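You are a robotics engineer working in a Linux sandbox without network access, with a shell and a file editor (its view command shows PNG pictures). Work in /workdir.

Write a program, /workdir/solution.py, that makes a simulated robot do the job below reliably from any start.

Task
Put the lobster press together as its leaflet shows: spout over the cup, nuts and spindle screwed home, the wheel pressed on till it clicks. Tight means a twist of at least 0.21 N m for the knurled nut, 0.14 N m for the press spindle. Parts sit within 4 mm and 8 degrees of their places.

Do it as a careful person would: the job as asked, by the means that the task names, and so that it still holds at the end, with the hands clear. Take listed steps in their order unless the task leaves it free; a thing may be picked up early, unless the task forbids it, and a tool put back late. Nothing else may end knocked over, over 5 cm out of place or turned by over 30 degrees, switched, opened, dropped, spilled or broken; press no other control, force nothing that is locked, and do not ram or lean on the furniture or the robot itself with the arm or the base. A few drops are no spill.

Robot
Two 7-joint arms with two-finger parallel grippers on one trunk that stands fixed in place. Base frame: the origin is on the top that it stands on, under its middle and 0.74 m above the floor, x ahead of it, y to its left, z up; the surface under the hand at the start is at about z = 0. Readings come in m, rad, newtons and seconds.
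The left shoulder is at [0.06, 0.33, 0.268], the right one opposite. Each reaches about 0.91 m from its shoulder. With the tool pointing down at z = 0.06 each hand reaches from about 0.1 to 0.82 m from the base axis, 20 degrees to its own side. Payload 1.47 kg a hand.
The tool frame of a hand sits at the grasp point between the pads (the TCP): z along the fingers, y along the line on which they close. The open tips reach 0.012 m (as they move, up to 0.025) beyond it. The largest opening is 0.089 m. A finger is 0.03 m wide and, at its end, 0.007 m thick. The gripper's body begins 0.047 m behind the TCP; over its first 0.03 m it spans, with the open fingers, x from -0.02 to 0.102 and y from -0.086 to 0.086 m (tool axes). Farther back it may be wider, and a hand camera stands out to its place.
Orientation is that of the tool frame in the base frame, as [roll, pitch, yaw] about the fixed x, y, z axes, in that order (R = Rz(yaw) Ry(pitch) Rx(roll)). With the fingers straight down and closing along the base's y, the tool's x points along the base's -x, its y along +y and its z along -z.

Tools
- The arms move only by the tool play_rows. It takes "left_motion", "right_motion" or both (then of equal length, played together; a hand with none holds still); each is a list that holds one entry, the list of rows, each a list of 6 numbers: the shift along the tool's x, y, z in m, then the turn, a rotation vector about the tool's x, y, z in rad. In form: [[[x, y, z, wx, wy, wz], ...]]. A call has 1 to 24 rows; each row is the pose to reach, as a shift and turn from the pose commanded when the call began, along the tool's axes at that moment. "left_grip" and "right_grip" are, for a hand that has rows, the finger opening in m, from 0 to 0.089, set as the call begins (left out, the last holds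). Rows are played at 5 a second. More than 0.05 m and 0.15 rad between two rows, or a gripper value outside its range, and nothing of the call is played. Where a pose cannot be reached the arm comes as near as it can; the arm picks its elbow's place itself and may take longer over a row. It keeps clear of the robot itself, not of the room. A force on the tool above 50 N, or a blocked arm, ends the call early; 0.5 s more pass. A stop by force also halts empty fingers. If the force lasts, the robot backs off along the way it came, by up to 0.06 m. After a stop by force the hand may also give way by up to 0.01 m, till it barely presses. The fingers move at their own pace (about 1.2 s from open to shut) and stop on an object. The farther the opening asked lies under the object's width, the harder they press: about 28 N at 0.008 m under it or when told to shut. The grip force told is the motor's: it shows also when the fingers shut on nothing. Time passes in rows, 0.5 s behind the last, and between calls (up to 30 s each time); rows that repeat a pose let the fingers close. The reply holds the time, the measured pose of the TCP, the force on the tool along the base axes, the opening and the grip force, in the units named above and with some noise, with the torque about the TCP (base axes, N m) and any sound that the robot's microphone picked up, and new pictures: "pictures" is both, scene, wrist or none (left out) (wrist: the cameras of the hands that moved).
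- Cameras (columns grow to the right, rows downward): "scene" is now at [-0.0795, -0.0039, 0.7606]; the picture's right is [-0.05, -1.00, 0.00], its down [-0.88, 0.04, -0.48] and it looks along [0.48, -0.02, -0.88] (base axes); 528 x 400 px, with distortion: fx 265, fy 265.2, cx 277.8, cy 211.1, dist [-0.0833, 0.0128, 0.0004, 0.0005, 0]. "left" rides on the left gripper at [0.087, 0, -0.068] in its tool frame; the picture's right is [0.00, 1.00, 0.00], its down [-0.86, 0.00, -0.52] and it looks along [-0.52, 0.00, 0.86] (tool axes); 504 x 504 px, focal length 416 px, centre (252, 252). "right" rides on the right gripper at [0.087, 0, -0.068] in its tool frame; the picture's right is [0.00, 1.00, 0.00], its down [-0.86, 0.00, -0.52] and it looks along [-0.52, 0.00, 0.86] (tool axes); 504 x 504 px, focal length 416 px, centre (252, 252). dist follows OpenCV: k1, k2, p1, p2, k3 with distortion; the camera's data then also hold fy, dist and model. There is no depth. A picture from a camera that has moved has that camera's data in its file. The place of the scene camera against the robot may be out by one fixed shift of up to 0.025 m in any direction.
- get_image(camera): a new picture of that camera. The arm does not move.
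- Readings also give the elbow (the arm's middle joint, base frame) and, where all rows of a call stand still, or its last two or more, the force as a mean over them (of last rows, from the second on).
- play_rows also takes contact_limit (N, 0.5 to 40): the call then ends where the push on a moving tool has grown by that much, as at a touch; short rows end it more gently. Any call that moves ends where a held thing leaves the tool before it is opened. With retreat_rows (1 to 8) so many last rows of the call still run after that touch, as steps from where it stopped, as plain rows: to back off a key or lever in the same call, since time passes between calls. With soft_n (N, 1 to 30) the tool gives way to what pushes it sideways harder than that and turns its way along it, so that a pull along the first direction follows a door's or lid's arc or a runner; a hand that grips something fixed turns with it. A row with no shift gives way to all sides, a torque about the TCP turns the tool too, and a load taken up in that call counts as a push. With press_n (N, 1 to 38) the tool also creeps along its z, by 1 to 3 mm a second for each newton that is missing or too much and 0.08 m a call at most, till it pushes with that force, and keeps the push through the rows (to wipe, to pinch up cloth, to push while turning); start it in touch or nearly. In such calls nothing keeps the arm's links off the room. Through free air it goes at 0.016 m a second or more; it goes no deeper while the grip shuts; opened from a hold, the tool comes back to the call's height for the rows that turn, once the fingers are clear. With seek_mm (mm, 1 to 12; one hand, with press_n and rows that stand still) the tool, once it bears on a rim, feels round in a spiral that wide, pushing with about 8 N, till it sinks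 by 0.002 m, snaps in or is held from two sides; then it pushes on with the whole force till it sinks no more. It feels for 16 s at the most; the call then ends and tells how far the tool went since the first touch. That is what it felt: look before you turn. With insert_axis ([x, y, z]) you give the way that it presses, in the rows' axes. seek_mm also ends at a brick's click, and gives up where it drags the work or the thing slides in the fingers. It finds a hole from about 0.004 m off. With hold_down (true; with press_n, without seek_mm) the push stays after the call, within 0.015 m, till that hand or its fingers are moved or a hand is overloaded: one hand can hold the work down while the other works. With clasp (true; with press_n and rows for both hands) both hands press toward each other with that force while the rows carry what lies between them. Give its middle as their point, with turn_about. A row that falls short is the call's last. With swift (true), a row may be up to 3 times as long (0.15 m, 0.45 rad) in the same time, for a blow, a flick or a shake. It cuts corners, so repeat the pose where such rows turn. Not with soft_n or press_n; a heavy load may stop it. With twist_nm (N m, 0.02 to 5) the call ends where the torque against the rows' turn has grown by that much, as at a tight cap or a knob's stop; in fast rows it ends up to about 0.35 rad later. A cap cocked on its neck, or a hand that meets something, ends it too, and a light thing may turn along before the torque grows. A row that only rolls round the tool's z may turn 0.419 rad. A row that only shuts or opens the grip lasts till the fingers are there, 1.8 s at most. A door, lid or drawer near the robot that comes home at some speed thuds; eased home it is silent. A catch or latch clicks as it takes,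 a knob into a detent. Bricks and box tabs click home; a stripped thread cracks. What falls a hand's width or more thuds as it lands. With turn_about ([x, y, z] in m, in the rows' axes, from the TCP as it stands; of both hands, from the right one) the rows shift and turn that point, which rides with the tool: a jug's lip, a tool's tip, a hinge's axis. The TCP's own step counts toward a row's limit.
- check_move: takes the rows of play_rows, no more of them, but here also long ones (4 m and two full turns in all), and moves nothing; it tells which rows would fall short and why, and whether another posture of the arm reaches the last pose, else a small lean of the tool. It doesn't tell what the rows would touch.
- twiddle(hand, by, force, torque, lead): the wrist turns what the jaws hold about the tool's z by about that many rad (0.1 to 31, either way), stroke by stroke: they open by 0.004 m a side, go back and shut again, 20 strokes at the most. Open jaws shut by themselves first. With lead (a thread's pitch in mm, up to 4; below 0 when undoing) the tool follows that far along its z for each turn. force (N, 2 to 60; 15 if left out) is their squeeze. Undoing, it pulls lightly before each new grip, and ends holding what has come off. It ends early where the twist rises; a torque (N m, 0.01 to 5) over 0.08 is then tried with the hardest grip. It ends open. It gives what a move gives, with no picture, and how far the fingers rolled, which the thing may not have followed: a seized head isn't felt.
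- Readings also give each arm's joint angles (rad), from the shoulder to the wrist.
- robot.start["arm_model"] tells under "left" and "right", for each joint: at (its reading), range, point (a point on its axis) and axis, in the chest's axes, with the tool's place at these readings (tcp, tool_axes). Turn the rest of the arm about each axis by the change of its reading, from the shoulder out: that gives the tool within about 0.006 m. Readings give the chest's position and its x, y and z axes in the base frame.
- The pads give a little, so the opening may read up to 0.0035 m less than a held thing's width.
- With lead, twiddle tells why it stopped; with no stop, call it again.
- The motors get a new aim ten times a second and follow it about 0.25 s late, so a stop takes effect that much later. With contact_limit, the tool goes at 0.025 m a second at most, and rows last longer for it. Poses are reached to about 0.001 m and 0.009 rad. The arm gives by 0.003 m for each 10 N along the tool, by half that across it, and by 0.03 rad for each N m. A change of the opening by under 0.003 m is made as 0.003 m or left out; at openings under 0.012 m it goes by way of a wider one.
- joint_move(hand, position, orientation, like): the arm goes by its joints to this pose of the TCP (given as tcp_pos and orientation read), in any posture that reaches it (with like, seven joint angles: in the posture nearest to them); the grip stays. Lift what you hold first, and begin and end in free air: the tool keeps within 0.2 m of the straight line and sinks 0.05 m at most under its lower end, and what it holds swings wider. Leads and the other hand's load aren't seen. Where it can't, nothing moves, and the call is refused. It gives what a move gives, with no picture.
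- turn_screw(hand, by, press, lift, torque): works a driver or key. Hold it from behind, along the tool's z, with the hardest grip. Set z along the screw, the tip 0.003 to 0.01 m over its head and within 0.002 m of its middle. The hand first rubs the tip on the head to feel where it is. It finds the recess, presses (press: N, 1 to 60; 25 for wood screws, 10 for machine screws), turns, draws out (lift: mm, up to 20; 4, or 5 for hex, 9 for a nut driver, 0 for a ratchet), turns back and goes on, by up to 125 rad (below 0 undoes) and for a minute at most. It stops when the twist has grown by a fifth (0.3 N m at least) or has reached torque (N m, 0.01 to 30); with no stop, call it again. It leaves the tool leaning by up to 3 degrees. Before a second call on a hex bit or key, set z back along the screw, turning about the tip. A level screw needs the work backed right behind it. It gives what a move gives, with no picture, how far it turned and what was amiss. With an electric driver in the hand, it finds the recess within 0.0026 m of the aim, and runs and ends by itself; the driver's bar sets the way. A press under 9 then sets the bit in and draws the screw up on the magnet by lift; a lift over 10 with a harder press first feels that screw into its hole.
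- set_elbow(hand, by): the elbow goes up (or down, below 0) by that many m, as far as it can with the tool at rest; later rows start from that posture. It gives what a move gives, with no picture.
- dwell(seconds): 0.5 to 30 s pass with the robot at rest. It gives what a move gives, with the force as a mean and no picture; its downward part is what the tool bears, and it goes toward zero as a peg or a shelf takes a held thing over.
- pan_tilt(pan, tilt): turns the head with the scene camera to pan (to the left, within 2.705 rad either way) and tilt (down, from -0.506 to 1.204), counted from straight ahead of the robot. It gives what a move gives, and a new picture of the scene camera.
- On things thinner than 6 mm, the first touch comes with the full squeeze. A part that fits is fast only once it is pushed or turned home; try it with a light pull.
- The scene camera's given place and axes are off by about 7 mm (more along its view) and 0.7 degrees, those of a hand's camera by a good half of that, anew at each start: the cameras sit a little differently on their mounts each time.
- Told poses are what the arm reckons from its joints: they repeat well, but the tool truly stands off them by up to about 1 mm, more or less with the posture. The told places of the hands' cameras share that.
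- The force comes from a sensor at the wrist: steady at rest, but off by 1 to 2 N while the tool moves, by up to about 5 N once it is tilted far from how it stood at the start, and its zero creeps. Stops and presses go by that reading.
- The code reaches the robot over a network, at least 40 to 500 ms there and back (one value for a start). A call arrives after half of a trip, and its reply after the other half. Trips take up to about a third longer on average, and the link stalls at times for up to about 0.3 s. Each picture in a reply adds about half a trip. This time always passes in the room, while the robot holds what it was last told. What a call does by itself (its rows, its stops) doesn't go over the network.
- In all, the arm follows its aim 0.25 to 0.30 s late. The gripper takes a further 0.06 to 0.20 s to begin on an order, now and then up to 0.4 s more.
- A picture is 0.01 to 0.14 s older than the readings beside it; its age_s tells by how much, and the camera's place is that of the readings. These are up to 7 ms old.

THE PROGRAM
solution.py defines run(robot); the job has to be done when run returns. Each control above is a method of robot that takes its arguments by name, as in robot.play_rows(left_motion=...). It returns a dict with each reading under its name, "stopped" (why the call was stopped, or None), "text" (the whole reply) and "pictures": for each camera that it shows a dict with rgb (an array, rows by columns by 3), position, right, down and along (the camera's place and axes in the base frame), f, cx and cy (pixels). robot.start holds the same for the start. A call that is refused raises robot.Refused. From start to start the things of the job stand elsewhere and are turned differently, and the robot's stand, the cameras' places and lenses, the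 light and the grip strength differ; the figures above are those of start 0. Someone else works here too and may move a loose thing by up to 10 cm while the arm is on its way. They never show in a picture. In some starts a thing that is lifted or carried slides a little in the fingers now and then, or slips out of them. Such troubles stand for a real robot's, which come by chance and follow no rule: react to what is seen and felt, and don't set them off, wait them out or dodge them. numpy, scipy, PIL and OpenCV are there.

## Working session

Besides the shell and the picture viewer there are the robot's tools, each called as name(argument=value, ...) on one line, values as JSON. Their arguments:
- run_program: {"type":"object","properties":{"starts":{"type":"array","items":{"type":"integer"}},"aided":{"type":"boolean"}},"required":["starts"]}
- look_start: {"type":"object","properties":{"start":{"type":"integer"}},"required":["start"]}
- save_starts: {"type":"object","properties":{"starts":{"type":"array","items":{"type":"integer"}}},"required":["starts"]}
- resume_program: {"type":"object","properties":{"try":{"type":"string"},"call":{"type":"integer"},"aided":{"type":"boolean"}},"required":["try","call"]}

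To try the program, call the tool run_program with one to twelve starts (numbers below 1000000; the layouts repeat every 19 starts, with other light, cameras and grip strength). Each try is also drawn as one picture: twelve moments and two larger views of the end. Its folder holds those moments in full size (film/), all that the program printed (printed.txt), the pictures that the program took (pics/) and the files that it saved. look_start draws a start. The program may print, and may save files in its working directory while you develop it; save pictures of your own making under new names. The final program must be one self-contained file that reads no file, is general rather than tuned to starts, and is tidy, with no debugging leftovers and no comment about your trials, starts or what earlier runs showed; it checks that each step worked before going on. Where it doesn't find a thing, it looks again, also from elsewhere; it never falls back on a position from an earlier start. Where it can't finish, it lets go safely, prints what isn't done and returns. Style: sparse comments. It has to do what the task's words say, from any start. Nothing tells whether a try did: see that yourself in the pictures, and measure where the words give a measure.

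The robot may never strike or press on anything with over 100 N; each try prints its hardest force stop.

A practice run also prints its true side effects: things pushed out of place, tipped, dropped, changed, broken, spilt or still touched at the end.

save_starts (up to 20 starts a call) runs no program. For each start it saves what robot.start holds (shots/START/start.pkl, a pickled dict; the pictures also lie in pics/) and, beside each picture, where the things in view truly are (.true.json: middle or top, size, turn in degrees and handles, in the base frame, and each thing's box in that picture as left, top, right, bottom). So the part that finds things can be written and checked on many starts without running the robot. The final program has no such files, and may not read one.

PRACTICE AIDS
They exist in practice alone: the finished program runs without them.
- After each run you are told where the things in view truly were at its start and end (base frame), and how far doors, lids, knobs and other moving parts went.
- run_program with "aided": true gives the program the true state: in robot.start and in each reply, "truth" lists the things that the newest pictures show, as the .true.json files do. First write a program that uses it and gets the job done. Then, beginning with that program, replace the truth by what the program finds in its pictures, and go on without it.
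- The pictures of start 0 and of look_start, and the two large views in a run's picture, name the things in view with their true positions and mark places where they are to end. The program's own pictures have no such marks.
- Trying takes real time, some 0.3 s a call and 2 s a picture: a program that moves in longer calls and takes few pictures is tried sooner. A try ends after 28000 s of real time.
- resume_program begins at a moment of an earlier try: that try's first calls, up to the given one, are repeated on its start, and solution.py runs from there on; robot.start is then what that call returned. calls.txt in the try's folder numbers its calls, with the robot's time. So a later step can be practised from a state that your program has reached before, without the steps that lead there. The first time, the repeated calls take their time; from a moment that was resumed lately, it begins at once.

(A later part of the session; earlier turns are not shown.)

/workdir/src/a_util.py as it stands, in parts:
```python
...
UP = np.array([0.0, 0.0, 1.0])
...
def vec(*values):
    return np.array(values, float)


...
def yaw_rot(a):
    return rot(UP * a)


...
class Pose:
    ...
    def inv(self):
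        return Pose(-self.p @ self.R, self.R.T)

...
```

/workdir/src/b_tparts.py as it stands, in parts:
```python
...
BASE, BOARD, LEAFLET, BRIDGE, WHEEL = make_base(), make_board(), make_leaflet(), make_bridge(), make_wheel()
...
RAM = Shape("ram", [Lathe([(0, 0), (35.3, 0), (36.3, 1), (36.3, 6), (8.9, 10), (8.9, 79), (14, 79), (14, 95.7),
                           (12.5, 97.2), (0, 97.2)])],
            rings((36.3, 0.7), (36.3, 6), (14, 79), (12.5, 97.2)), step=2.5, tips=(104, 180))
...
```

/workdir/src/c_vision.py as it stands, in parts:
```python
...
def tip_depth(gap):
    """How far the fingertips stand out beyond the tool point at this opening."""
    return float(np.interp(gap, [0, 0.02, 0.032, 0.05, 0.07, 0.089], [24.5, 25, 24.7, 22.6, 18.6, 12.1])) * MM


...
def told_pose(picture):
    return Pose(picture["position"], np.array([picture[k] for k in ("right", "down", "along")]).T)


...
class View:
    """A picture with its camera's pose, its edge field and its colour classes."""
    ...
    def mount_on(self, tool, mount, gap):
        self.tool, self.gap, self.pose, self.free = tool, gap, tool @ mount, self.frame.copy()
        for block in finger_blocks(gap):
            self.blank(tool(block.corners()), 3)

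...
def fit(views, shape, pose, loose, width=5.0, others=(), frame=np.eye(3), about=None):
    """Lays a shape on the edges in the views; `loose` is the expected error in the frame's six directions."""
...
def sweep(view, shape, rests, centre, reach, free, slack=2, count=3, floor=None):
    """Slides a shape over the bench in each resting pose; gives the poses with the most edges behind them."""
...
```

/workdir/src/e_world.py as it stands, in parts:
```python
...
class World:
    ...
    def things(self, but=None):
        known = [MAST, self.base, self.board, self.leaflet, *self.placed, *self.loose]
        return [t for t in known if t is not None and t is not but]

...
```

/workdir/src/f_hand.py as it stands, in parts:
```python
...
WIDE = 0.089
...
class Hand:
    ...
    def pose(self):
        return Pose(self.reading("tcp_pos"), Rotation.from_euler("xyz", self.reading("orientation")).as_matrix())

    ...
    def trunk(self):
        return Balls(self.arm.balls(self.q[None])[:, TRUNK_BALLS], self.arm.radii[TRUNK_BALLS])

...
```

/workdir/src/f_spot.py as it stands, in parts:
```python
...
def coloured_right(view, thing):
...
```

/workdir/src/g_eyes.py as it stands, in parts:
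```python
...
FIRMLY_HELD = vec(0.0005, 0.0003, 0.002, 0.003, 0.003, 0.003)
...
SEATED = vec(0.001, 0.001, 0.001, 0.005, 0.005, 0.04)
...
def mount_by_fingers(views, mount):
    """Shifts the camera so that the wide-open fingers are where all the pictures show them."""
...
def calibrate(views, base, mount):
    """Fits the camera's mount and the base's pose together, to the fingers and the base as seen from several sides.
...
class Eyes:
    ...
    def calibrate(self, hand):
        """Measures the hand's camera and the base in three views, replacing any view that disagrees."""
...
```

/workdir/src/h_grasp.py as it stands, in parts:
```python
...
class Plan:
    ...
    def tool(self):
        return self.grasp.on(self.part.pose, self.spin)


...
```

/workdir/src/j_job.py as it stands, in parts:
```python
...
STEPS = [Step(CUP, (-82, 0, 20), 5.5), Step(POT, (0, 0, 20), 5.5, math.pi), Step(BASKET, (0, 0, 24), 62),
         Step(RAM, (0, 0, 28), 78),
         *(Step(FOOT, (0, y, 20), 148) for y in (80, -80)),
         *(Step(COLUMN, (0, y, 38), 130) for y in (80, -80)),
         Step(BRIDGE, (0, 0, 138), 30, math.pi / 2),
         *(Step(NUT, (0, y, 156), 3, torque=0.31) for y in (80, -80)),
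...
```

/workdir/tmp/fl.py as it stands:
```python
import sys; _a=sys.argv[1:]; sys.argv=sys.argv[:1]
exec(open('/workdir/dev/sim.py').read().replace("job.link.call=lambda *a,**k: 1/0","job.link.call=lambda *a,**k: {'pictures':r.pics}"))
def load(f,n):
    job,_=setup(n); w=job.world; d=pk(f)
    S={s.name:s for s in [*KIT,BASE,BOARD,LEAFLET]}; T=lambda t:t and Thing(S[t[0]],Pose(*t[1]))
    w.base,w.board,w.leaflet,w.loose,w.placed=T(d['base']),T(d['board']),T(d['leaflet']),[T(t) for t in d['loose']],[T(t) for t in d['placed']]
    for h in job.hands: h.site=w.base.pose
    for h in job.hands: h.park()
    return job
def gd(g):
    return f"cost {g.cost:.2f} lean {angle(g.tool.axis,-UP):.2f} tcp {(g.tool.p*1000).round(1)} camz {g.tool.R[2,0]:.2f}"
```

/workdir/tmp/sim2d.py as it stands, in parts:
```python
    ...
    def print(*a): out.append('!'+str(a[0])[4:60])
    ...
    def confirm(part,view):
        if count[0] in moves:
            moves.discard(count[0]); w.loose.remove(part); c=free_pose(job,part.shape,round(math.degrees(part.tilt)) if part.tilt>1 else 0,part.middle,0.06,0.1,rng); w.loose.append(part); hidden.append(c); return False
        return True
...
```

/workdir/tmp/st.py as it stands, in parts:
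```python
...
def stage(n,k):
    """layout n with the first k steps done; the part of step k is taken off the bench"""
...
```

View /workdir/runs/042_start166/film.png

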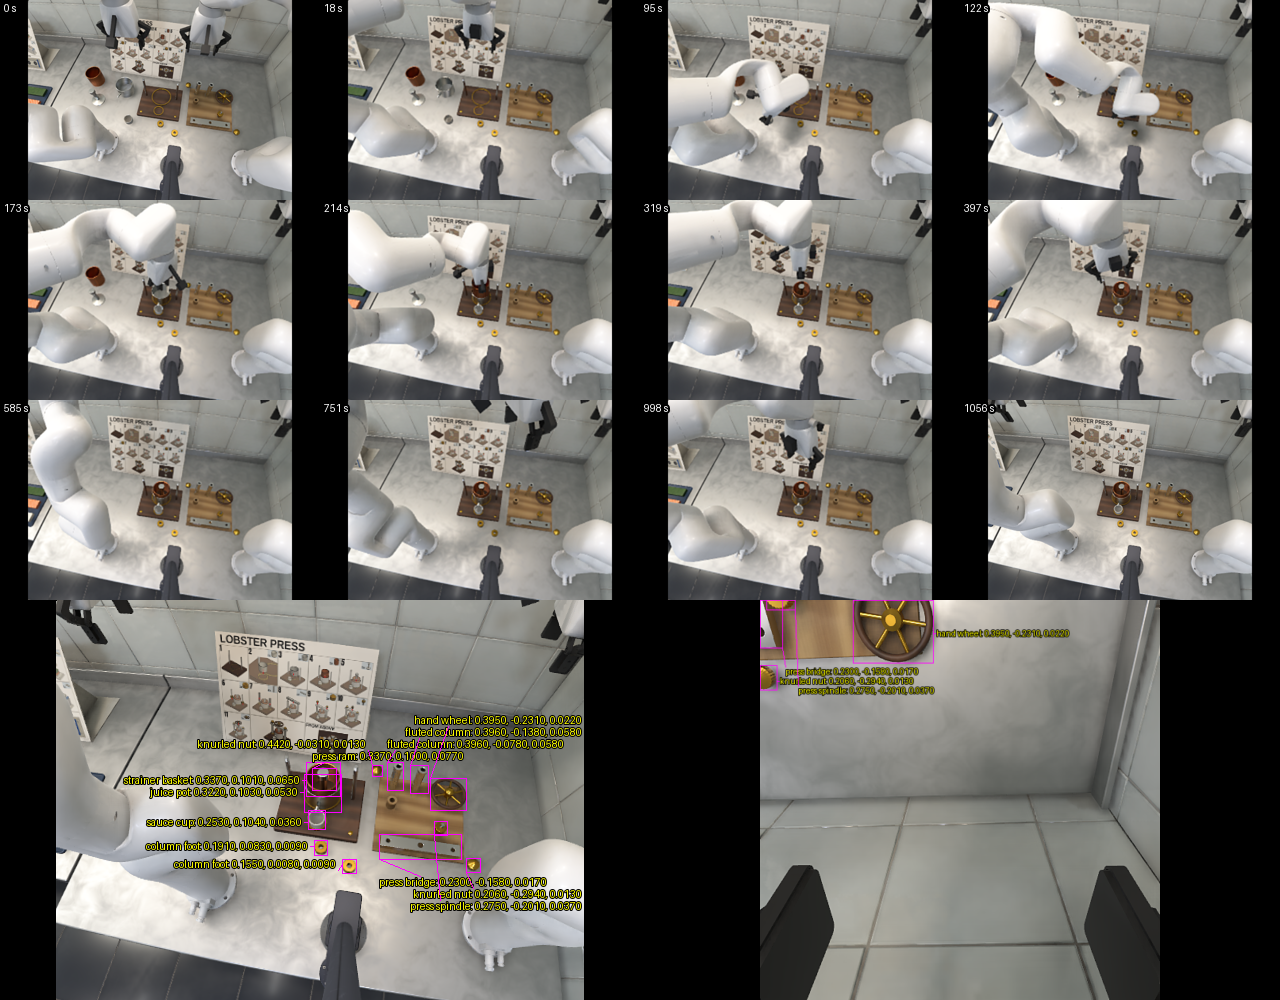

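```bash
cd /workdir && sed -n '95,165p' runs/042_start166/calls.txt | awk '{printf "%s:%s:%s  ", $1,$2,$4}'; echo; ls runs/042_start166/pics | grep png | tr '\n' ' '; sed -n 60,253p src/f_hand.py
```

```text
95:210.8:play_rows  96:212.0:play_rows  97:214.2:play_rows  98:217.0:play_rows  99:218.9:play_rows  100:220.1:play_rows  101:222.1:play_rows  102:222.3:get_image  103:224.5:play_rows  104:226.4:joint_move  105:228.2:play_rows  106:229.4:play_rows  107:229.7:get_image  108:233.6:play_rows  109:233.9:get_image  110:236.1:play_rows  111:238.1:play_rows  112:239.7:play_rows  113:241.7:play_rows  114:244.0:play_rows  115:246.8:joint_move  116:249.2:play_rows  117:249.4:get_image  118:250.8:play_rows  119:252.0:play_rows  120:253.2:play_rows  121:254.4:play_rows  122:256.6:play_rows  123:259.9:play_rows  124:261.4:play_rows  125:278.8:play_rows  126:280.2:play_rows  127:281.5:dwell  128:282.7:play_rows  129:284.1:play_rows  130:301.5:play_rows  131:302.9:play_rows  132:304.1:dwell  133:305.3:play_rows  134:306.7:play_rows  135:308.7:play_rows  136:308.9:get_image  137:310.8:joint_move  138:312.0:play_rows  139:312.2:get_image  140:316.2:play_rows  141:316.4:get_image  142:318.7:play_rows  143:320.8:joint_move  144:322.6:play_rows  145:323.8:play_rows  146:324.0:get_image  147:330.2:joint_move  148:331.4:play_rows  149:331.6:get_image  150:337.2:joint_move  151:338.4:play_rows  152:338.7:get_image  153:343.4:joint_move  154:344.6:play_rows  155:344.9:get_image  156:348.8:joint_move  157:350.0:play_rows  158:350.2:get_image  159:356.5:joint_move  160:357.7:play_rows  161:357.9:get_image  162:366.8:joint_move  163:368.0:play_rows  164:368.2:get_image  165:372.4:joint_move  
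000_left.png 000_right.png 000_scene.png 001_scene.png 007_left.png 011_left.png 015_left.png 020_right.png 024_right.png 028_right.png 032_right.png 037_left.png 042_left.png 045_left.png 055_left.png 064_left.png 071_left.png 073_left.png 083_left.png 096_left.png 100_left.png 103_left.png 106_left.png 115_left.png 125_left.png 131_left.png 133_left.png 142_left.png 164_left.png 167_left.png 169_left.png 175_left.png 178_left.png 182_left.png 185_left.png 188_left.png 192_left.png 195_left.png 200_left.png 204_left.png 208_left.png 211_left.png 215_left.png 218_left.png 222_left.png 226_left.png 231_left.png 235_left.png 239_left.png 242_left.png 245_left.png 250_right.png 253_right.png 256_right.png 260_right.png 264_left.png 267_left.png 274_left.png 280_left.png 284_left.png 289_left.png 295_right.png 298_right.png 301_right.png 304_right.png 309_left.png 313_left.png 316_left.png 322_left.png 326_left.png 330_left.png 333_left.png 336_left.png 339_left.png 343_left.png 347_right.png 350_right.png 358_left.png 363_left.png 366_left.png 370_right.png 373_right.png 378_left.png 382_left.png 389_left.png 395_left.png 399_left.png 403_right.png 406_right.png 409_right.png 412_right.png 
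class Router:
    """Finds a way for one arm in joint space. Close to a tight start or goal it makes do with less room."""
    LEVERS = vec(0.55, 0.6, 0.45, 0.5, 0.25, 0.28, 0.12)
    RANDOM = np.random.default_rng(0)

    def __init__(self, hand, spare):
        self.hand, self.arm, self.world, self.spare = hand, hand.arm, hand.world, spare
        self.outline, self.other, self.poise = hand.outline(), hand.other.body(), 0.1

    def margins(self, postures):
        """What each posture has to spare: at the links, round the hand, under it, beside the open pot and in tilt."""
        p, R = self.arm.tools(postures)
        balls = self.outline.on(p, R)
        aside = norm((p - self.world.base.pose.p)[:, :2]) - (0.07 if self.hand.held and self.world.placed else 0.0)
        return np.c_[self.hand.elbow_room(postures, self.other) - 0.012 - self.spare, self.world.clearance(balls) - 0.022,
                     balls.lowest() - CRUISE - 5 * self.spare, aside, -self.poise * (R[:, 2, 2] + 0.65)]

    def stem(self, q, cost):
        """(cost, rise, posture) for a few postures straight above q."""
        pose = self.arm.tool(q)
        path = self.arm.follow(q, [pose.raised(0.02 * i) for i in range(1, 14)])
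        margins = self.margins(path)
        clear = (margins[:, :2] >= np.minimum(margins[0, :2] - 0.002, (-0.008 - self.spare, -0.019))).all(1)
        count = np.argmin(np.r_[clear, False])
        costs = cost + 0.02 * np.arange(count) + 0.2 * (np.arange(count) > 0) - 25 * np.minimum(margins[:count], 0).sum(1)
        picks = {min(costs.argmin() + more, count - 1) for more in (0, 3, 7, 11)}
        return [(costs[i], 0.02 * i, path[i]) for i in sorted(picks)]

    def advance(self, a, b):
        """The farthest posture on the line from a to b that the arm gets to."""
        count = 3 + int(norm((b - a) * self.LEVERS) / 0.018)
        line = a + (0.5 - 0.5 * np.cos(np.linspace(0, math.pi, count)))[:, None] * (b - a)
        for first in range(1, count, 16):
            some = line[first:first + 16]
            away = self.arm.tools(some)[0][:, None] - self.places
            turned, level = norm((some[:, None] - self.ends) * self.LEVERS), norm(away[..., :2])
            rising = np.stack([0.04 * turned, 0.08 * turned, 0.25 * level, 0.5 * level, 0.04 * turned], -1)
            good = (self.margins(some) >= np.minimum((self.allowed + rising).min(1), 0)).all(1)
            if not good.all():
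                return line[first + good.argmin() - 1]
        return b

    def grow(self, tree, target):
        branch = tree[np.argmin(norm((np.array([b[-1] for b in tree]) - target) * self.LEVERS))]
        reached = self.advance(branch[-1], target)
        if reached is target or norm((reached - branch[-1]) * self.LEVERS) > 0.015:
            tree.append([*branch, reached])
            return tree[-1]
        return None

    def explore(self, starts, goals):
        """Grows trees of ways from both ends until they meet."""
        trees, random = ([[q] for q in starts], [[q] for q in goals]), self.RANDOM
        for i in range(400):
            tree, opposite = trees[i % 2], trees[1 - i % 2]
            a, b = (t[random.integers(len(t))][-1] for t in (tree, opposite))
            target = a + random.uniform() ** 2 * (b - a) + random.normal(0, random.uniform(0.03, 0.25), 7) / self.LEVERS
            branch = self.grow(tree, np.clip(target, self.arm.limits[:, 0] + 0.08, self.arm.limits[:, 1] - 0.08))
            meeting = branch and self.grow(opposite, branch[-1])
            if meeting and meeting[-1] is branch[-1]:
                return self.shorten((branch + meeting[-2::-1])[::-1 if i % 2 else 1])
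        return None

    def shorten(self, way):
        for _ in range(3):
            dense = [q for a, b in zip(way, way[1:]) for q in (a, (2 * a + b) / 3, (a + 2 * b) / 3)] + way[-1:]
            way, i = dense[:1], 0
            while i < len(dense) - 1:
                i = next((k for k in range(len(dense) - 1, i + 1, -1) if self.advance(dense[i], dense[k]) is dense[k]), i + 1)
                way.append(dense[i])
            way.reverse()
        return way[::-1]

    def find(self, arrivals, rising):
        """How far to rise first, and the postures that then lead to a place above one of the arrivals."""
        starts = self.stem(self.hand.q, 0.0) if rising else [(0.0, 0.0, self.hand.q)]
        goals = [end for cost, q in arrivals for end in self.stem(q, 0.4 * cost)]
        pairs = sorted(itertools.product(starts, goals),
                       key=lambda p: p[0][0] + p[1][0] + norm((p[0][2] - p[1][2]) * self.LEVERS))
        self.ends = np.array([end[2] for end in starts + goals])
        for self.poise in (0.1, 0.0):
            self.places, self.allowed = self.arm.tools(self.ends)[0], self.margins(self.ends) - 0.002
            for (_, rise, a), (_, _, b) in pairs[:24]:
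                if self.advance(a, b) is b:
                    return rise, [b]
            way = self.explore([end[2] for end in starts], [end[2] for end in goals])
            if way is not None:
                return next(rise for _, rise, q in starts if q is way[0]), way[1:]
        self.hand.dead_ends += [q for _, q in arrivals]
        raise Setback("there is no clear way for the arm")


class Hand:
    def __init__(self, name, link, world):
        self.name, self.link, self.world = name, link, world
        self.arm = Arm(link.state["arm_model"][name], np.array(link.state["chest position"]))
        self.mount = self.pose.inv() @ told_pose(link.state["pictures"][name])
        self.held = self.other = self.site = self.lens = None
        self.parked, self.pinch, self.dead_ends = False, 0.0, []

    def reading(self, key):
        return np.array(self.link.state[f"{self.name}_{key}"], float)

    @property
    def pose(self):
        return Pose(self.reading("tcp_pos"), Rotation.from_euler("xyz", self.reading("orientation")).as_matrix())

    @property
    def q(self):
        return self.reading("joint angles")

    @property
    def gap(self):
        return float(self.reading("finger_gap"))

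    def body(self, q=None):
        q = self.q if q is None else q
        links = Balls(self.arm.balls(q[None]), self.arm.radii)
        return links + self.outline(WIDE, fingers=False).at(self.arm.tool(q))

    def trunk(self):
        return Balls(self.arm.balls(self.q[None])[:, TRUNK_BALLS], self.arm.radii[TRUNK_BALLS])

    def outline(self, gap=None, fingers=True):
        balls = gripper_balls(self.gap if gap is None else gap, fingers)
        if self.held is None:
            return balls
        dots = self.held.dots[::1 if fingers else 5]
        return balls + Balls(dots, np.zeros(len(dots)))

    def act(self, control, **arguments):
        """Moves the hand; gives the reason if the robot stopped early."""
        self.parked = False
        stopped = self.link.call(control, **arguments).get("stopped")
        if self.held is not None and (self.gap < self.pinch - 0.004 or "left the tool" in (stopped or "")):
            held, self.held = self.held, None
            raise Lost(held.shape, self.pose(held.middle), "slipped out of the fingers")
        return stopped

    def play(self, poses, grip=None, **options):
        if grip is not None:
            options[f"{self.name}_grip"] = float(min(grip, WIDE))
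        for i in range(0, len(poses), 24):
            back = self.pose.inv()
            rows = [[float(x) for x in (*d.p, *rotvec(d.R))] for d in (back @ pose for pose in poses[i:i + 24])]
            stopped = self.act("play_rows", **{f"{self.name}_motion": [rows]}, **options)
            if stopped:
                return stopped
        return None

    def move(self, goal, step=0.03, **options):
        stopped = self.play(glide(self.pose, goal, step), **options)
        return stopped or ("the arm fell short" if self.pose.gap_to(goal)[0] > 0.008 else None)

    def settle(self, goal):
        """Moves to the goal and takes out what is left of the error."""
        for _ in range(3):
            self.move(goal)
            shift, turn = self.pose.gap_to(goal)
            if shift < 0.0006 and turn < 0.006:
                break

    def sink(self, height, step, limit):
        """Goes straight down to a height, or until something pushes back."""
        start = self.pose
        count = max(2, math.ceil((start.p[2] - height) / step))
        return self.play([start.raised((height - start.p[2]) * (i + 1) / count) for i in range(count)], contact_limit=limit)

    def seek(self, force, width):
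        return self.play([self.pose] * 4, press_n=force, seek_mm=width, insert_axis=(-UP @ self.pose.R).tolist())

    def lift(self):
        """Takes a load straight up till it is free, or back along the fingers where something overhangs."""
        def room(pose):
            path = self.arm.follow(self.q, [pose])
            return min(self.world.clearance(self.outline().at(pose))[0], self.elbow_room(path)[-1], 0.004 * len(path) - 0.004)

        for pose in sorted((self.pose.raised(0.04), backed(self.pose, 0.04)), key=lambda p: -room(p)):
            if not self.move(pose, step=0.012):
                break
        for _ in range(4):
            if self.world.base.distance(self.pose(self.held.dots)).min() < 0.004:
                self.move(self.pose.raised(0.04), step=0.012)

    def relax(self):
        """Gives way to the sideways force on the tool."""
        self.link.call("dwell", seconds=0.5)
        push = self.reading("contact_force") * [1, 1, 0]
        self.move(self.pose.shifted(np.clip(0.00015 * push, -0.002, 0.002) + 0.001 * UP))

    def grip(self, gap):
        self.play([self.pose], grip=gap)
```

```bash
cd /workdir && python - <<'EOF'
from PIL import Image, ImageDraw
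import json
ks=[115,125,133,142,164,167,169,175]
M=Image.new('RGB',(1600,800))
for i,k in enumerate(ks):
    im=Image.open(f'runs/042_start166/pics/{k}_left.png').convert('RGB').resize((400,400)); ImageDraw.Draw(im).text((5,5),str(k),fill=(255,0,0)); M.paste(im,(400*(i%4),400*(i//4)))
M.save('tmp/n1.png')
EOF
sed -n 1,59p src/f_hand.py; sed -n 272,371p src/f_hand.py
```

```text
# ---------------------------------------------------------------- moving a hand

WIDE = 0.089
CRUISE = 0.125


class Hopeless(Exception):
    """The job can't be finished."""


class Setback(Exception):
    """A step didn't work out and may be tried afresh."""


class Refusal(Setback):
    """The robot wouldn't carry out a call."""


class Moved(Setback):
    """A part lies otherwise than was planned for."""


class Lost(Setback):
    """A part is no longer where it was."""

    def __init__(self, shape, near, reason):
        super().__init__(reason)
        self.shape, self.near = shape, near


def glide(a, b, step=0.036):
    """Rows from pose a to pose b, easing in and out."""
    shift, turn = a.gap_to(b)
    count = math.ceil(max(shift / step, turn / 0.135) + 1e-6)
    pace = np.r_[0.35, 0.7, np.ones(count - 2), 0.65, 0.3] if count > 1 else np.array([0.65, 0.35])
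    return [a.toward(b, s) for s in np.cumsum(pace) / pace.sum()]


def backed(tool, distance):
    """The tool drawn back: along its fingers for the first bit, then upward."""
    first = min(distance, 0.03)
    return tool.shifted(-first * tool.axis + (distance - first) * UP)


def way_in(tool):
    return [backed(tool, 0.11), backed(tool, 0.03), tool]


def way_out(tool):
    return [tool, backed(tool, 0.03), backed(tool, 0.075)]


def waywardness(path):
    """The cost of a path on which the arm may swing its elbow out, as it does when folded up with the wrist straight."""
    folded = path[:, 3] - 2.8 - 0.17 * np.abs(path[:, 5])
    return 20 * max(folded.max(), 0) + 4 * max(np.ptp(path[:, 2]) - 0.4, 0)

    def postures_for(self, pose, other=None):
        """(cost, posture) for the postures that reach the pose, the roomy and relaxed ones first."""
        postures = self.arm.postures(pose)
        if not len(postures):
            return []
        room, slack = self.elbow_room(postures, other), self.arm.slack(postures)
        cost = 0.3 * np.abs(postures[:, 2]) + 40 * (0.04 - room) + 3 * np.maximum(0.45 - slack, 0)
        cost += sum(1.5 * (norm(((postures - q) * Router.LEVERS)[:, :4]) < 0.4) for q in self.dead_ends)
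        return [(cost[i], postures[i]) for i in np.argsort(cost) if room[i] > 0 and slack[i] > 0.05]

    def arrivals(self, way, other=None, limit=math.inf, spare=0.0):
        """(cost, posture) for a few postures at the way's first pose from which the hand can go on to its last."""
        back, swings = [pose for a, b in zip(way[::-1], way[-2::-1]) for pose in glide(a, b, 0.05)], []
        for cost, q in self.postures_for(way[-1], other):
            if cost < limit and all(abs(q[2] - swing) > 0.3 for swing in swings):
                path = self.arm.follow(q, back)
                if len(path) > len(back) and min(self.elbow_room(path, other).min(), self.arm.slack(path).min() / 15) > spare:
                    swings.append(q[2])
                    yield cost + waywardness(path), path[-1]

    def strain(self, way, other, limit):
        return next(self.arrivals(way, other, limit, 0.006), (math.inf,))[0]

    def swing_to(self, q):
        """A move by the joints, in pieces that the robot accepts and that stay near the straight line."""
        line, pose = np.linspace(self.q, q, 9), self.arm.tool(q)
        p = self.arm.tools(line)[0]
        if norm(p - np.linspace(p[0], p[-1], 9)).max() > 0.14 or min(p[0, 2], p[-1, 2]) - p[:, 2].min() > 0.03:
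            return self.swing_to(line[4]) or self.swing_to(q)
        try:
            stopped = self.act("joint_move", hand=self.name, position=pose.p.tolist(), like=q.tolist(),
                               orientation=Rotation.from_matrix(pose.R).as_euler("xyz").tolist())
        except Refusal:
            if np.abs(q - line[0]).max() > 0.25:
                return self.swing_to(line[4]) or self.swing_to(q)
            stopped = self.move(pose)
        if stopped:
            back = line[0] - self.q
            self.move(self.arm.tool(self.q + back * min(1, 0.05 / (norm(back * Router.LEVERS) + 1e-6))), step=0.012)
            return stopped
        astray = norm(np.diff(self.arm.balls(np.array([q, self.q])), axis=0)).max() > 0.05
        return "the arm took another posture" if astray else None

    def go(self, arrivals):
        """Takes the arm to one of the arrivals or a little above it; after any trouble by a wider way."""
        trouble, rising = "it is out of reach", True
        for spare in (0.0, 0.01, 0.02) if arrivals else ():
            rise, way = Router(self, spare).find(arrivals, rising)
            trouble = rise and self.move(self.pose.raised(rise), step=0.036)
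            rising = not trouble
            for q in way:
                if not trouble and np.abs(q - self.q).max() > 0.01:
                    trouble = self.swing_to(q)
            if not trouble:
                return
        raise Setback(trouble)

    def travel(self, goal, onward=(), grip=None):
        self.go(list(itertools.islice(self.arrivals([goal, *onward]), 3)))
        if grip is not None and abs(grip - self.gap) > 0.0008:
            if abs(grip - self.gap) < 0.0035:
                self.grip(grip - 0.01)
            self.grip(grip)
        trouble = self.move(goal)
        if trouble:
            raise Setback(trouble)

    def parking(self):
        """(cost, posture) for postures out of the other arm's way."""
        y, side, foot = self.world.base.pose.p[1], self.arm.side, self.arm.foot
        for (out, reach), yaw in itertools.product(((0.42, 0.42), (0.42, 0.34), (0.33, 0.38), (0.27, 0.32)), (1.6, -1.6)):
            aside = max(y + SIDE_WALL + 0.19, side * max(side * y + out, out))
            ahead = math.sqrt(max(reach ** 2 - (aside - foot[1]) ** 2, 0.2 ** 2))
            pose = Pose((foot[0] + ahead, aside, 0.41), tool_down(side * yaw))
            if self.world.clearance(self.outline().at(pose))[0] > 0.02:
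                yield from self.postures_for(pose, self.other.trunk())[:1]

    def parked_body(self):
        return self.body() if self.parked else self.body(next(self.parking(), (0, None))[1])

    def park(self):
        if not self.parked:
            self.go(list(itertools.islice(self.parking(), 2)))
            self.parked = True


class Link:
    """The robot's controls, with the newest of every reading."""

    def __init__(self, robot):
        self.robot, self.state, self.sounds = robot, dict(robot.start), []

    def call(self, control, **arguments):
        try:
            reply = getattr(self.robot, control)(**arguments)
        except self.robot.Refused as refusal:
            raise Refusal(f"{control} was refused ({refusal})") from refusal
        self.state.update(reply)
        self.sounds.append(str(reply.get("heard", "")))
        return reply
```

View /workdir/tmp/n1.png

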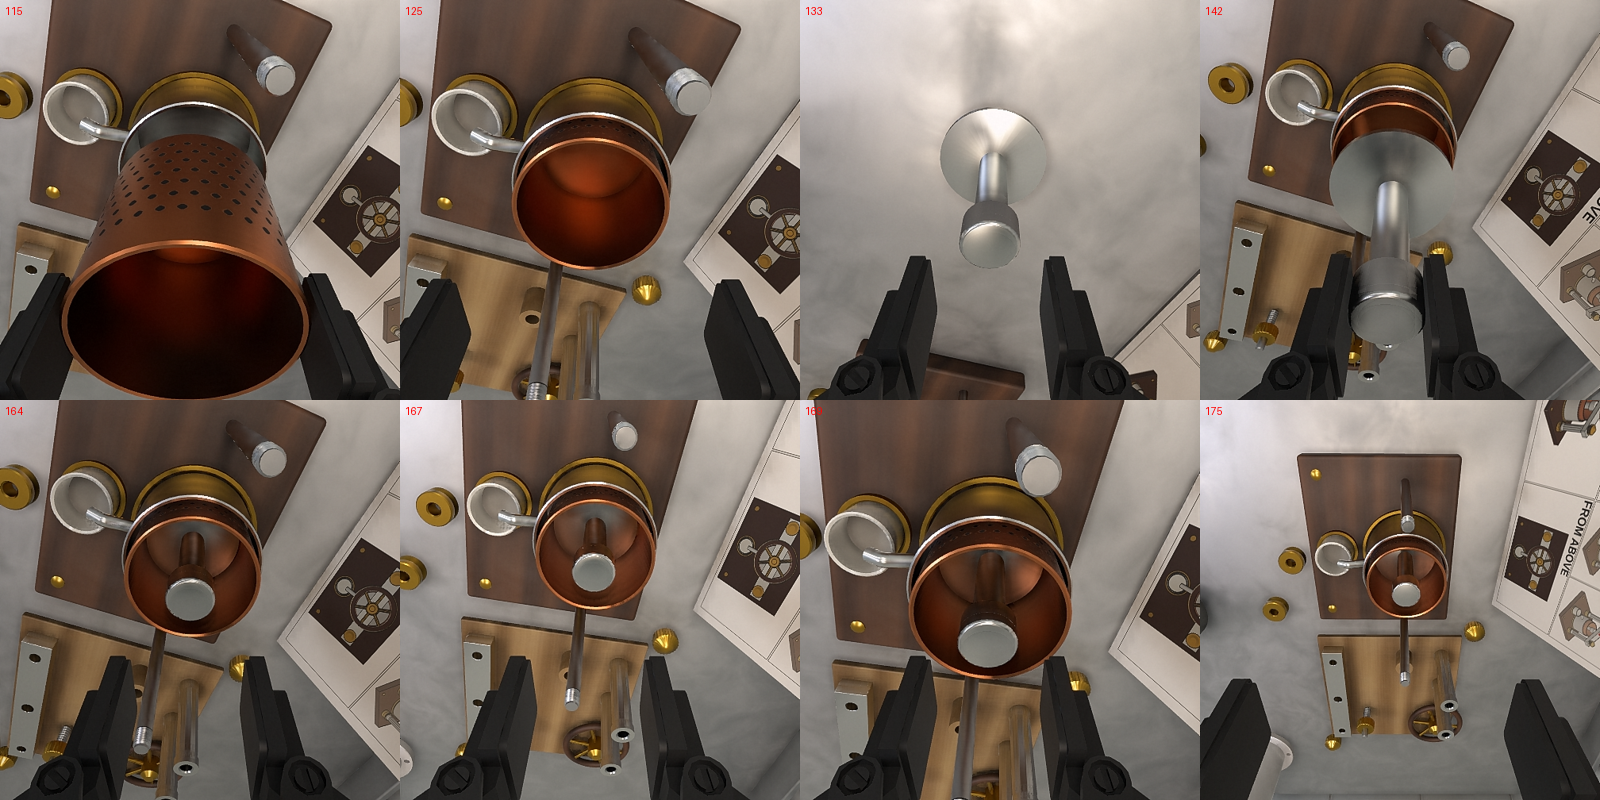

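```bash
cd /workdir && cat > tmp/f9.py <<'EOF'
import os; from PIL import Image
exec(open('/workdir/tmp/st.py').read())
job=stage(14,3); w=job.world; H={h.name:h for h in job.hands}
def view(f,gap=WIDE):
    c=json.load(open(f)); c['rgb']=np.array(Image.open(f[:-4]+'png').convert('RGB')); h=H[f.split('_')[-1][:-5]]
    cam=told_pose(c); tool=cam@M0[h.name].inv(); v=View(c,cam); v.mount_on(tool,h.mount,gap); v.robot=h.trunk()+h.other.trunk(); v.n=int(os.path.basename(f)[:3]); return v
M0={n:h.mount for n,h in H.items()}
P='/workdir/runs/042_start166/pics/'
for name,ks in (('left',(7,11,15)),):
    h=H[name]; views=[view(f'{P}{k:03d}_{name}.json') for k in ks]; rough=w.base.pose
    rests=[Pose(R=yaw_rot(rough.yaw+a)) for a in (-0.04,-0.02,0,0.02,0.04)]
    mount=mount_by_fingers(views,h.mount)
    for v in views: v.mount_on(v.tool,mount,v.gap); v.cover=[v.robot,w.leaflet]
    found=[sweep(v,BASE,rests,rough.p,0.07,v.free,slack=4)[0].pose.p for v in views]
    mount,site,scores=calibrate(views,Pose(np.median(found,0),rough.R),mount); _print(name,scores,site.p,rough.p,(mount.p-h.mount.p)*1000)
    h.mount=mount; h.site=site
V={k:view(f'{P}{k:03d}_left.json',g) for k,g in ((125,WIDE),(142,0.028),(164,0.042),(167,0.042),(169,0.042))}
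for k,s in ((125,2),(164,2),(164,3)):
    st=STEPS[s]; goal=site@st.rest; covers=[t for t in w.things() if t.shape is not st.shape]
    f=fit([V[k]],st.shape,goal,SEATED,4,covers); _print(k,st.shape.name,((f.pose.p-goal.p)*1000).round(1),round(f.score,2))
_print('hold: tool z',V[142].tool.p,V[142].tool.axis)
for dz in (0,0.003,0.006,0.009):
    e=Pose(V[142].tool(vec(0,0,0))*[1,1,1]-UP*(0.089+tip_depth(0.0278)-0.011+dz)); g=fit([V[142]],RAM,e,FIRMLY_HELD,3); _print(' hold',dz,((g.pose.p-e.p)*1000).round(1),round(g.score,2),round(g.evidence))
w.loose.append(f)
import builtins
log=lambda *a:_print(*a)
for k in (167,169):
    r=job.eyes.confirm(f,V[k]); _print(k,r,coloured_right(V[k],f),((f.pose.p-goal.p)*1000).round(1))
EOF
python tmp/f9.py 2>&1 | tail -20; grep -h -A8 "== ram" runs/0{34,36,41}_*/log.txt | grep -E "slid #|freed|sought" | cut -c1-110 | sort -k7 | awk '{print $1,$6,$7,$8}' | tr '\n' ';'
```

```text
left [0.89820214 0.92227567 0.93294387] [0.33617999 0.10379583 0.00035875] [ 0.33556768  0.10421935 -0.        ] [10.31222054  5.30754906 -1.61641692]
125 basket [ 0.3  0.8 -0.1] 0.79
164 basket [ 1.6 -1.9  0. ] 0.72
164 ram [ 0.9 -2.4  1.4] 0.68
hold: tool z [0.33734791 0.10370929 0.23848005] [-0.00125589  0.00102362 -0.99994106]
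 hold 0 [-0.   0.   0.2] 0.65 42
 hold 0.003 [-0.   0.   3.1] 0.64 41
 hold 0.006 [ 0.  -0.3  5.1] 0.53 19
 hold 0.009 [ 0.1 -0.3  2.9] 0.34 -22
   confirm [ 0.03110328 -0.29378852  0.11092557] 0.6357170539829771 [0.63571705] 0.00244178747378736 0.6289592760180995 167
167 True True [ 1.1 -2.6  1.5]
   confirm [ 0.27846899 -0.31698058 -1.10219295] 0.6351513234928979 [0.59174148 0.6645958 ] 0.0011616453179281831 0.6096491228070176 169
169 False False [ 1.1 -2.6  1.5]
slid [0.8, -0.2, 0.8];slid [0.0, -0.2, 0.8];slid [0.3, -0.3, 0.2];slid [0.8, -0.3, 0.2];slid [0.9, -0.3, 1.0];slid [-0.4, -0.4, 1.4];slid [0.3, -0.4, 1.8];slid [-0.4, -0.6, 0.7];slid [-0.1, -0.6, 0.8];slid [0.3, 0.1, 1.2];slid [0.9, 0.2, 0.4];slid [-0.3, 0.3, 0.8];slid [-0.1, 0.3, 1.2];slid [1.0, 0.4, 1.7];slid [-0.1, 0.5, 1.3];slid [-0.1, 0.7, 0.7];
```

```bash
cd /workdir && cat > tmp/o1.py <<'EOF'
import glob,re,ast,numpy as np,collections
D=collections.defaultdict(list); SL=collections.defaultdict(list)
for f in sorted(glob.glob('runs/0[234]*_start*/log.txt')):
    if int(f.split('/')[1][:3])<27: continue
    cur=None; seek=False; last=None
    for l in open(f):
        m=re.match(r'== (\w+) (left|right) cost',l)
        if m: cur=m.group(1); seek=False; n=0; last=None
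        if 'sought' in l or 'freed' in l: seek=True
        m=re.match(r' +slid # \d+ t [\d.]+ (\[.*?\])',l)
        if m and cur: last=ast.literal_eval(m.group(1))
        m=re.match(r' +inspect (\[.*?\]) (\S+) (\S+)',l)
        if m and cur and float(m.group(3))>0.55:
            D[cur].append((*ast.literal_eval(m.group(1)),seek,f.split('/')[1],last)); cur=None
for k,v in D.items():
    r=np.array([np.hypot(x[0],x[1]) for x in v]); z=np.array([x[2] for x in v]); s=np.array([x[3] for x in v])
    print(k,len(v),'lateral p50/p90/p99/max',np.percentile(r,[50,90,99,100]).round(1),'z',z.min(),z.max(),'seeks',s.sum(),[ (round(float(a),1),x[4],x[3],x[5]) for a,x in zip(r,v) if a>1.9 or x[3] and k in('ram','basket')][:12])
EOF
python tmp/o1.py | cut -c1-900
```

```text
cup 70 lateral p50/p90/p99/max [0.6 1.  1.6 1.6] z -1.5 0.2994 seeks 4 []
pot 71 lateral p50/p90/p99/max [0.7 1.4 1.7 1.8] z -1.5 0.518 seeks 0 []
basket 68 lateral p50/p90/p99/max [0.7 1.2 1.4 1.5] z -0.6509 0.3119 seeks 0 []
ram 68 lateral p50/p90/p99/max [0.9 1.4 2.1 3. ] z -0.5 1.6 seeks 2 [(0.7, '027_start54', True, [1.3, -1.2, 1.5]), (3.0, '041_start16', True, [1.9, -3.7, 5.8])]
foot 136 lateral p50/p90/p99/max [0.6 1.1 1.4 1.9] z -0.9 0.919 seeks 3 []
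column 134 lateral p50/p90/p99/max [0.5 0.8 1.2 1.3] z -0.6344 0.7247 seeks 0 []
bridge 67 lateral p50/p90/p99/max [0.8 1.7 2.2 2.2] z -0.5863 1.6 seeks 13 [(2.1, '027_start38', False, [0.8, 0.4, -0.3]), (2.2, '028_start65', True, [-0.6, -2.2, -0.0]), (2.0, '041_start12', False, [-0.1, 0.1, -0.1]), (2.0, '041_start16', False, [-0.5, -0.6, -0.1])]
nut 131 lateral p50/p90/p99/max [0.6 1.  1.2 1.3] z -1.2 0.5802 seeks 0 []
spindle 64 lateral p50/p90/p99/max [0.6 1.2 1.5 1.6] z -0.5496 1.8 seeks 4 []
wheel 63 lateral p50/p90/p99/max [0.6 0.9 1.1 1.3] z -0.2162 0.6903 seeks 2 []
```

```bash
cd /workdir && grep -A16 "== ram" runs/041_start16/log.txt | cut -c1-220; grep -A14 "== ram" runs/027_start54/log.txt | cut -c1-200
```

```text
== ram right cost 0.449 lean 0.0 True # 108
  swing 110 None [-0.3043, 0.0036, 0.307, -0.0049, -0.0069, 0.0049, 0.0069]
   confirm [0.1302, -0.8005, -0.403] 0.743 [0.7433] 0.001 1.0 24
   confirm [-0.0003, -0.1059, 0.0938] 0.728 [0.7475, 0.7033] 0.002 1.0 25
    gripped # 118 t 290.1 [0.3, -0.4, -0.1] [-2.0, 3.0, 1.0] F [-0.3, -0.1, 0.6] gap 27.6 []
   inhand [0.0883, -0.1895, -0.3218] [0.7, -2.5, -0.0] 0.752 62.745 26
   inhand [0.3461, -0.1886, -0.6624] [0.6, -6.5, -0.0] 0.764 64.916 26
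   TRUE-before [-0.9429, -0.7898, 0.0811] TRUE-est [-1.0, -0.6, 0.4] tilt true 0 est 0.4
    entered # 128 t 307.2 [-0.9, 0.1, 68.0] [3.0, -0.0, -0.0] F [0.5, -0.1, -1.0] gap 27.6 []
    slid # 130 t 312.1 [-0.5, -0.1, 6.2] [3.0, 2.0, -0.0] F [-0.1, -0.8, -0.7] gap 27.6 ['stopped in row 3']
    freed # 131 t 329.5 [1.6, -1.1, 5.8] [8.0, -7.0, -25.0] F [0.8, 1.8, 5.1] gap 27.6 ['the right tool went since the first touch: [0.0016, -0.0018, -0.0001]']
    slid # 132 t 331.1 [0.5, -1.8, 6.1] [4.0, -5.0, -12.0] F [-0.1, -0.1, -1.2] gap 27.6 ['stopped in row 3']
    freed # 134 t 333.5 [-0.5, -3.3, 6.2] [4.0, -5.0, -3.0] F [0.2, -0.1, -1.7] gap 27.6 []
    slid # 135 t 335.1 [-0.2, -3.1, 6.1] [4.0, -5.0, -3.0] F [0.5, 0.0, -1.3] gap 27.6 ['stopped in row 4']
    freed # 136 t 352.5 [1.8, -3.9, 5.7] [7.0, -8.0, -23.0] F [0.9, 1.3, 5.4] gap 27.6 ['the right tool went since the first touch: [0.0013, -0.0016, 0.0]']
    slid # 137 t 353.9 [1.9, -3.7, 5.8] [4.0, -4.0, -9.0] F [0.1, -0.2, -1.5] gap 27.6 ['stopped in row 3']
    freed # 139 t 356.4 [2.0, -3.6, 6.1] [5.0, -5.0, -9.0] F [-0.1, -0.1, -1.7] gap 27.6 []
== ram right cost 0.432 lean 0.0 True # 143
  swing 146 None [-0.2822, -0.0017, 0.2839, 0.0027, -0.0078, -0.0009, 0.0052]
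   confirm [0.4789, -0.4694, -0.289] 0.734 [0.7339] 0.001 1.0 30
   confirm [0.1417, 0.1017, -0.2832] 0.712 [0.7186, 0.7001] 0.001 1.0 31
    gripped # 154 t 325.9 [0.3, -0.0, 0.2] [-3.0, -2.0, 5.0] F [0.5, 0.4, 0.2] gap 28.1 []
   inhand [0.1469, 0.1502, -0.5351] [-0.0, -1.7, -0.0] 0.73 58.324 32
   inhand [0.3065, 0.1753, -0.7265] [0.5, -4.5, -0.1] 0.734 59.12 32
   TRUE-before [-0.6879, 0.8491, -0.9023] TRUE-est [-0.8348, 0.6989, -0.3671] tilt true 0 est 0.4
    entered # 162 t 339.2 [-0.1, 0.1, 79.1] [3.0, 2.0, 2.0] F [0.1, 0.2, -1.5] gap 28.1 ['stopped in row 4']
  call 163 play_rows t 348.3 stopped in row 4 (right hand): it sank and bears again, or is held from two sides; the commanded pose is now the measured one None
    sought # 163 t 348.3 [1.1, -1.7, 1.4] [-6.0, -8.0, 2.0] F [0.3, 0.3, -1.5] gap 28.1 ['the right tool went since the first touch: [0.0008, -0.0023, -0.0775]', 'stopped in row 4 (right hand): it san
    slid # 164 t 349.6 [1.3, -1.2, 1.5] [-6.0, -8.0, 4.0] F [0.3, 0.4, -1.8] gap 28.1 ['stopped in row 3']
   inspect [0.5646, -0.4603, 0.3927] 0.004 0.569 0.644 33
== foot right cost 3.142 lean 0.8 True # 167
   confirm [0.8, -0.9, 1.3] 0.755 [0.755] 0.001 0.897 34
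```

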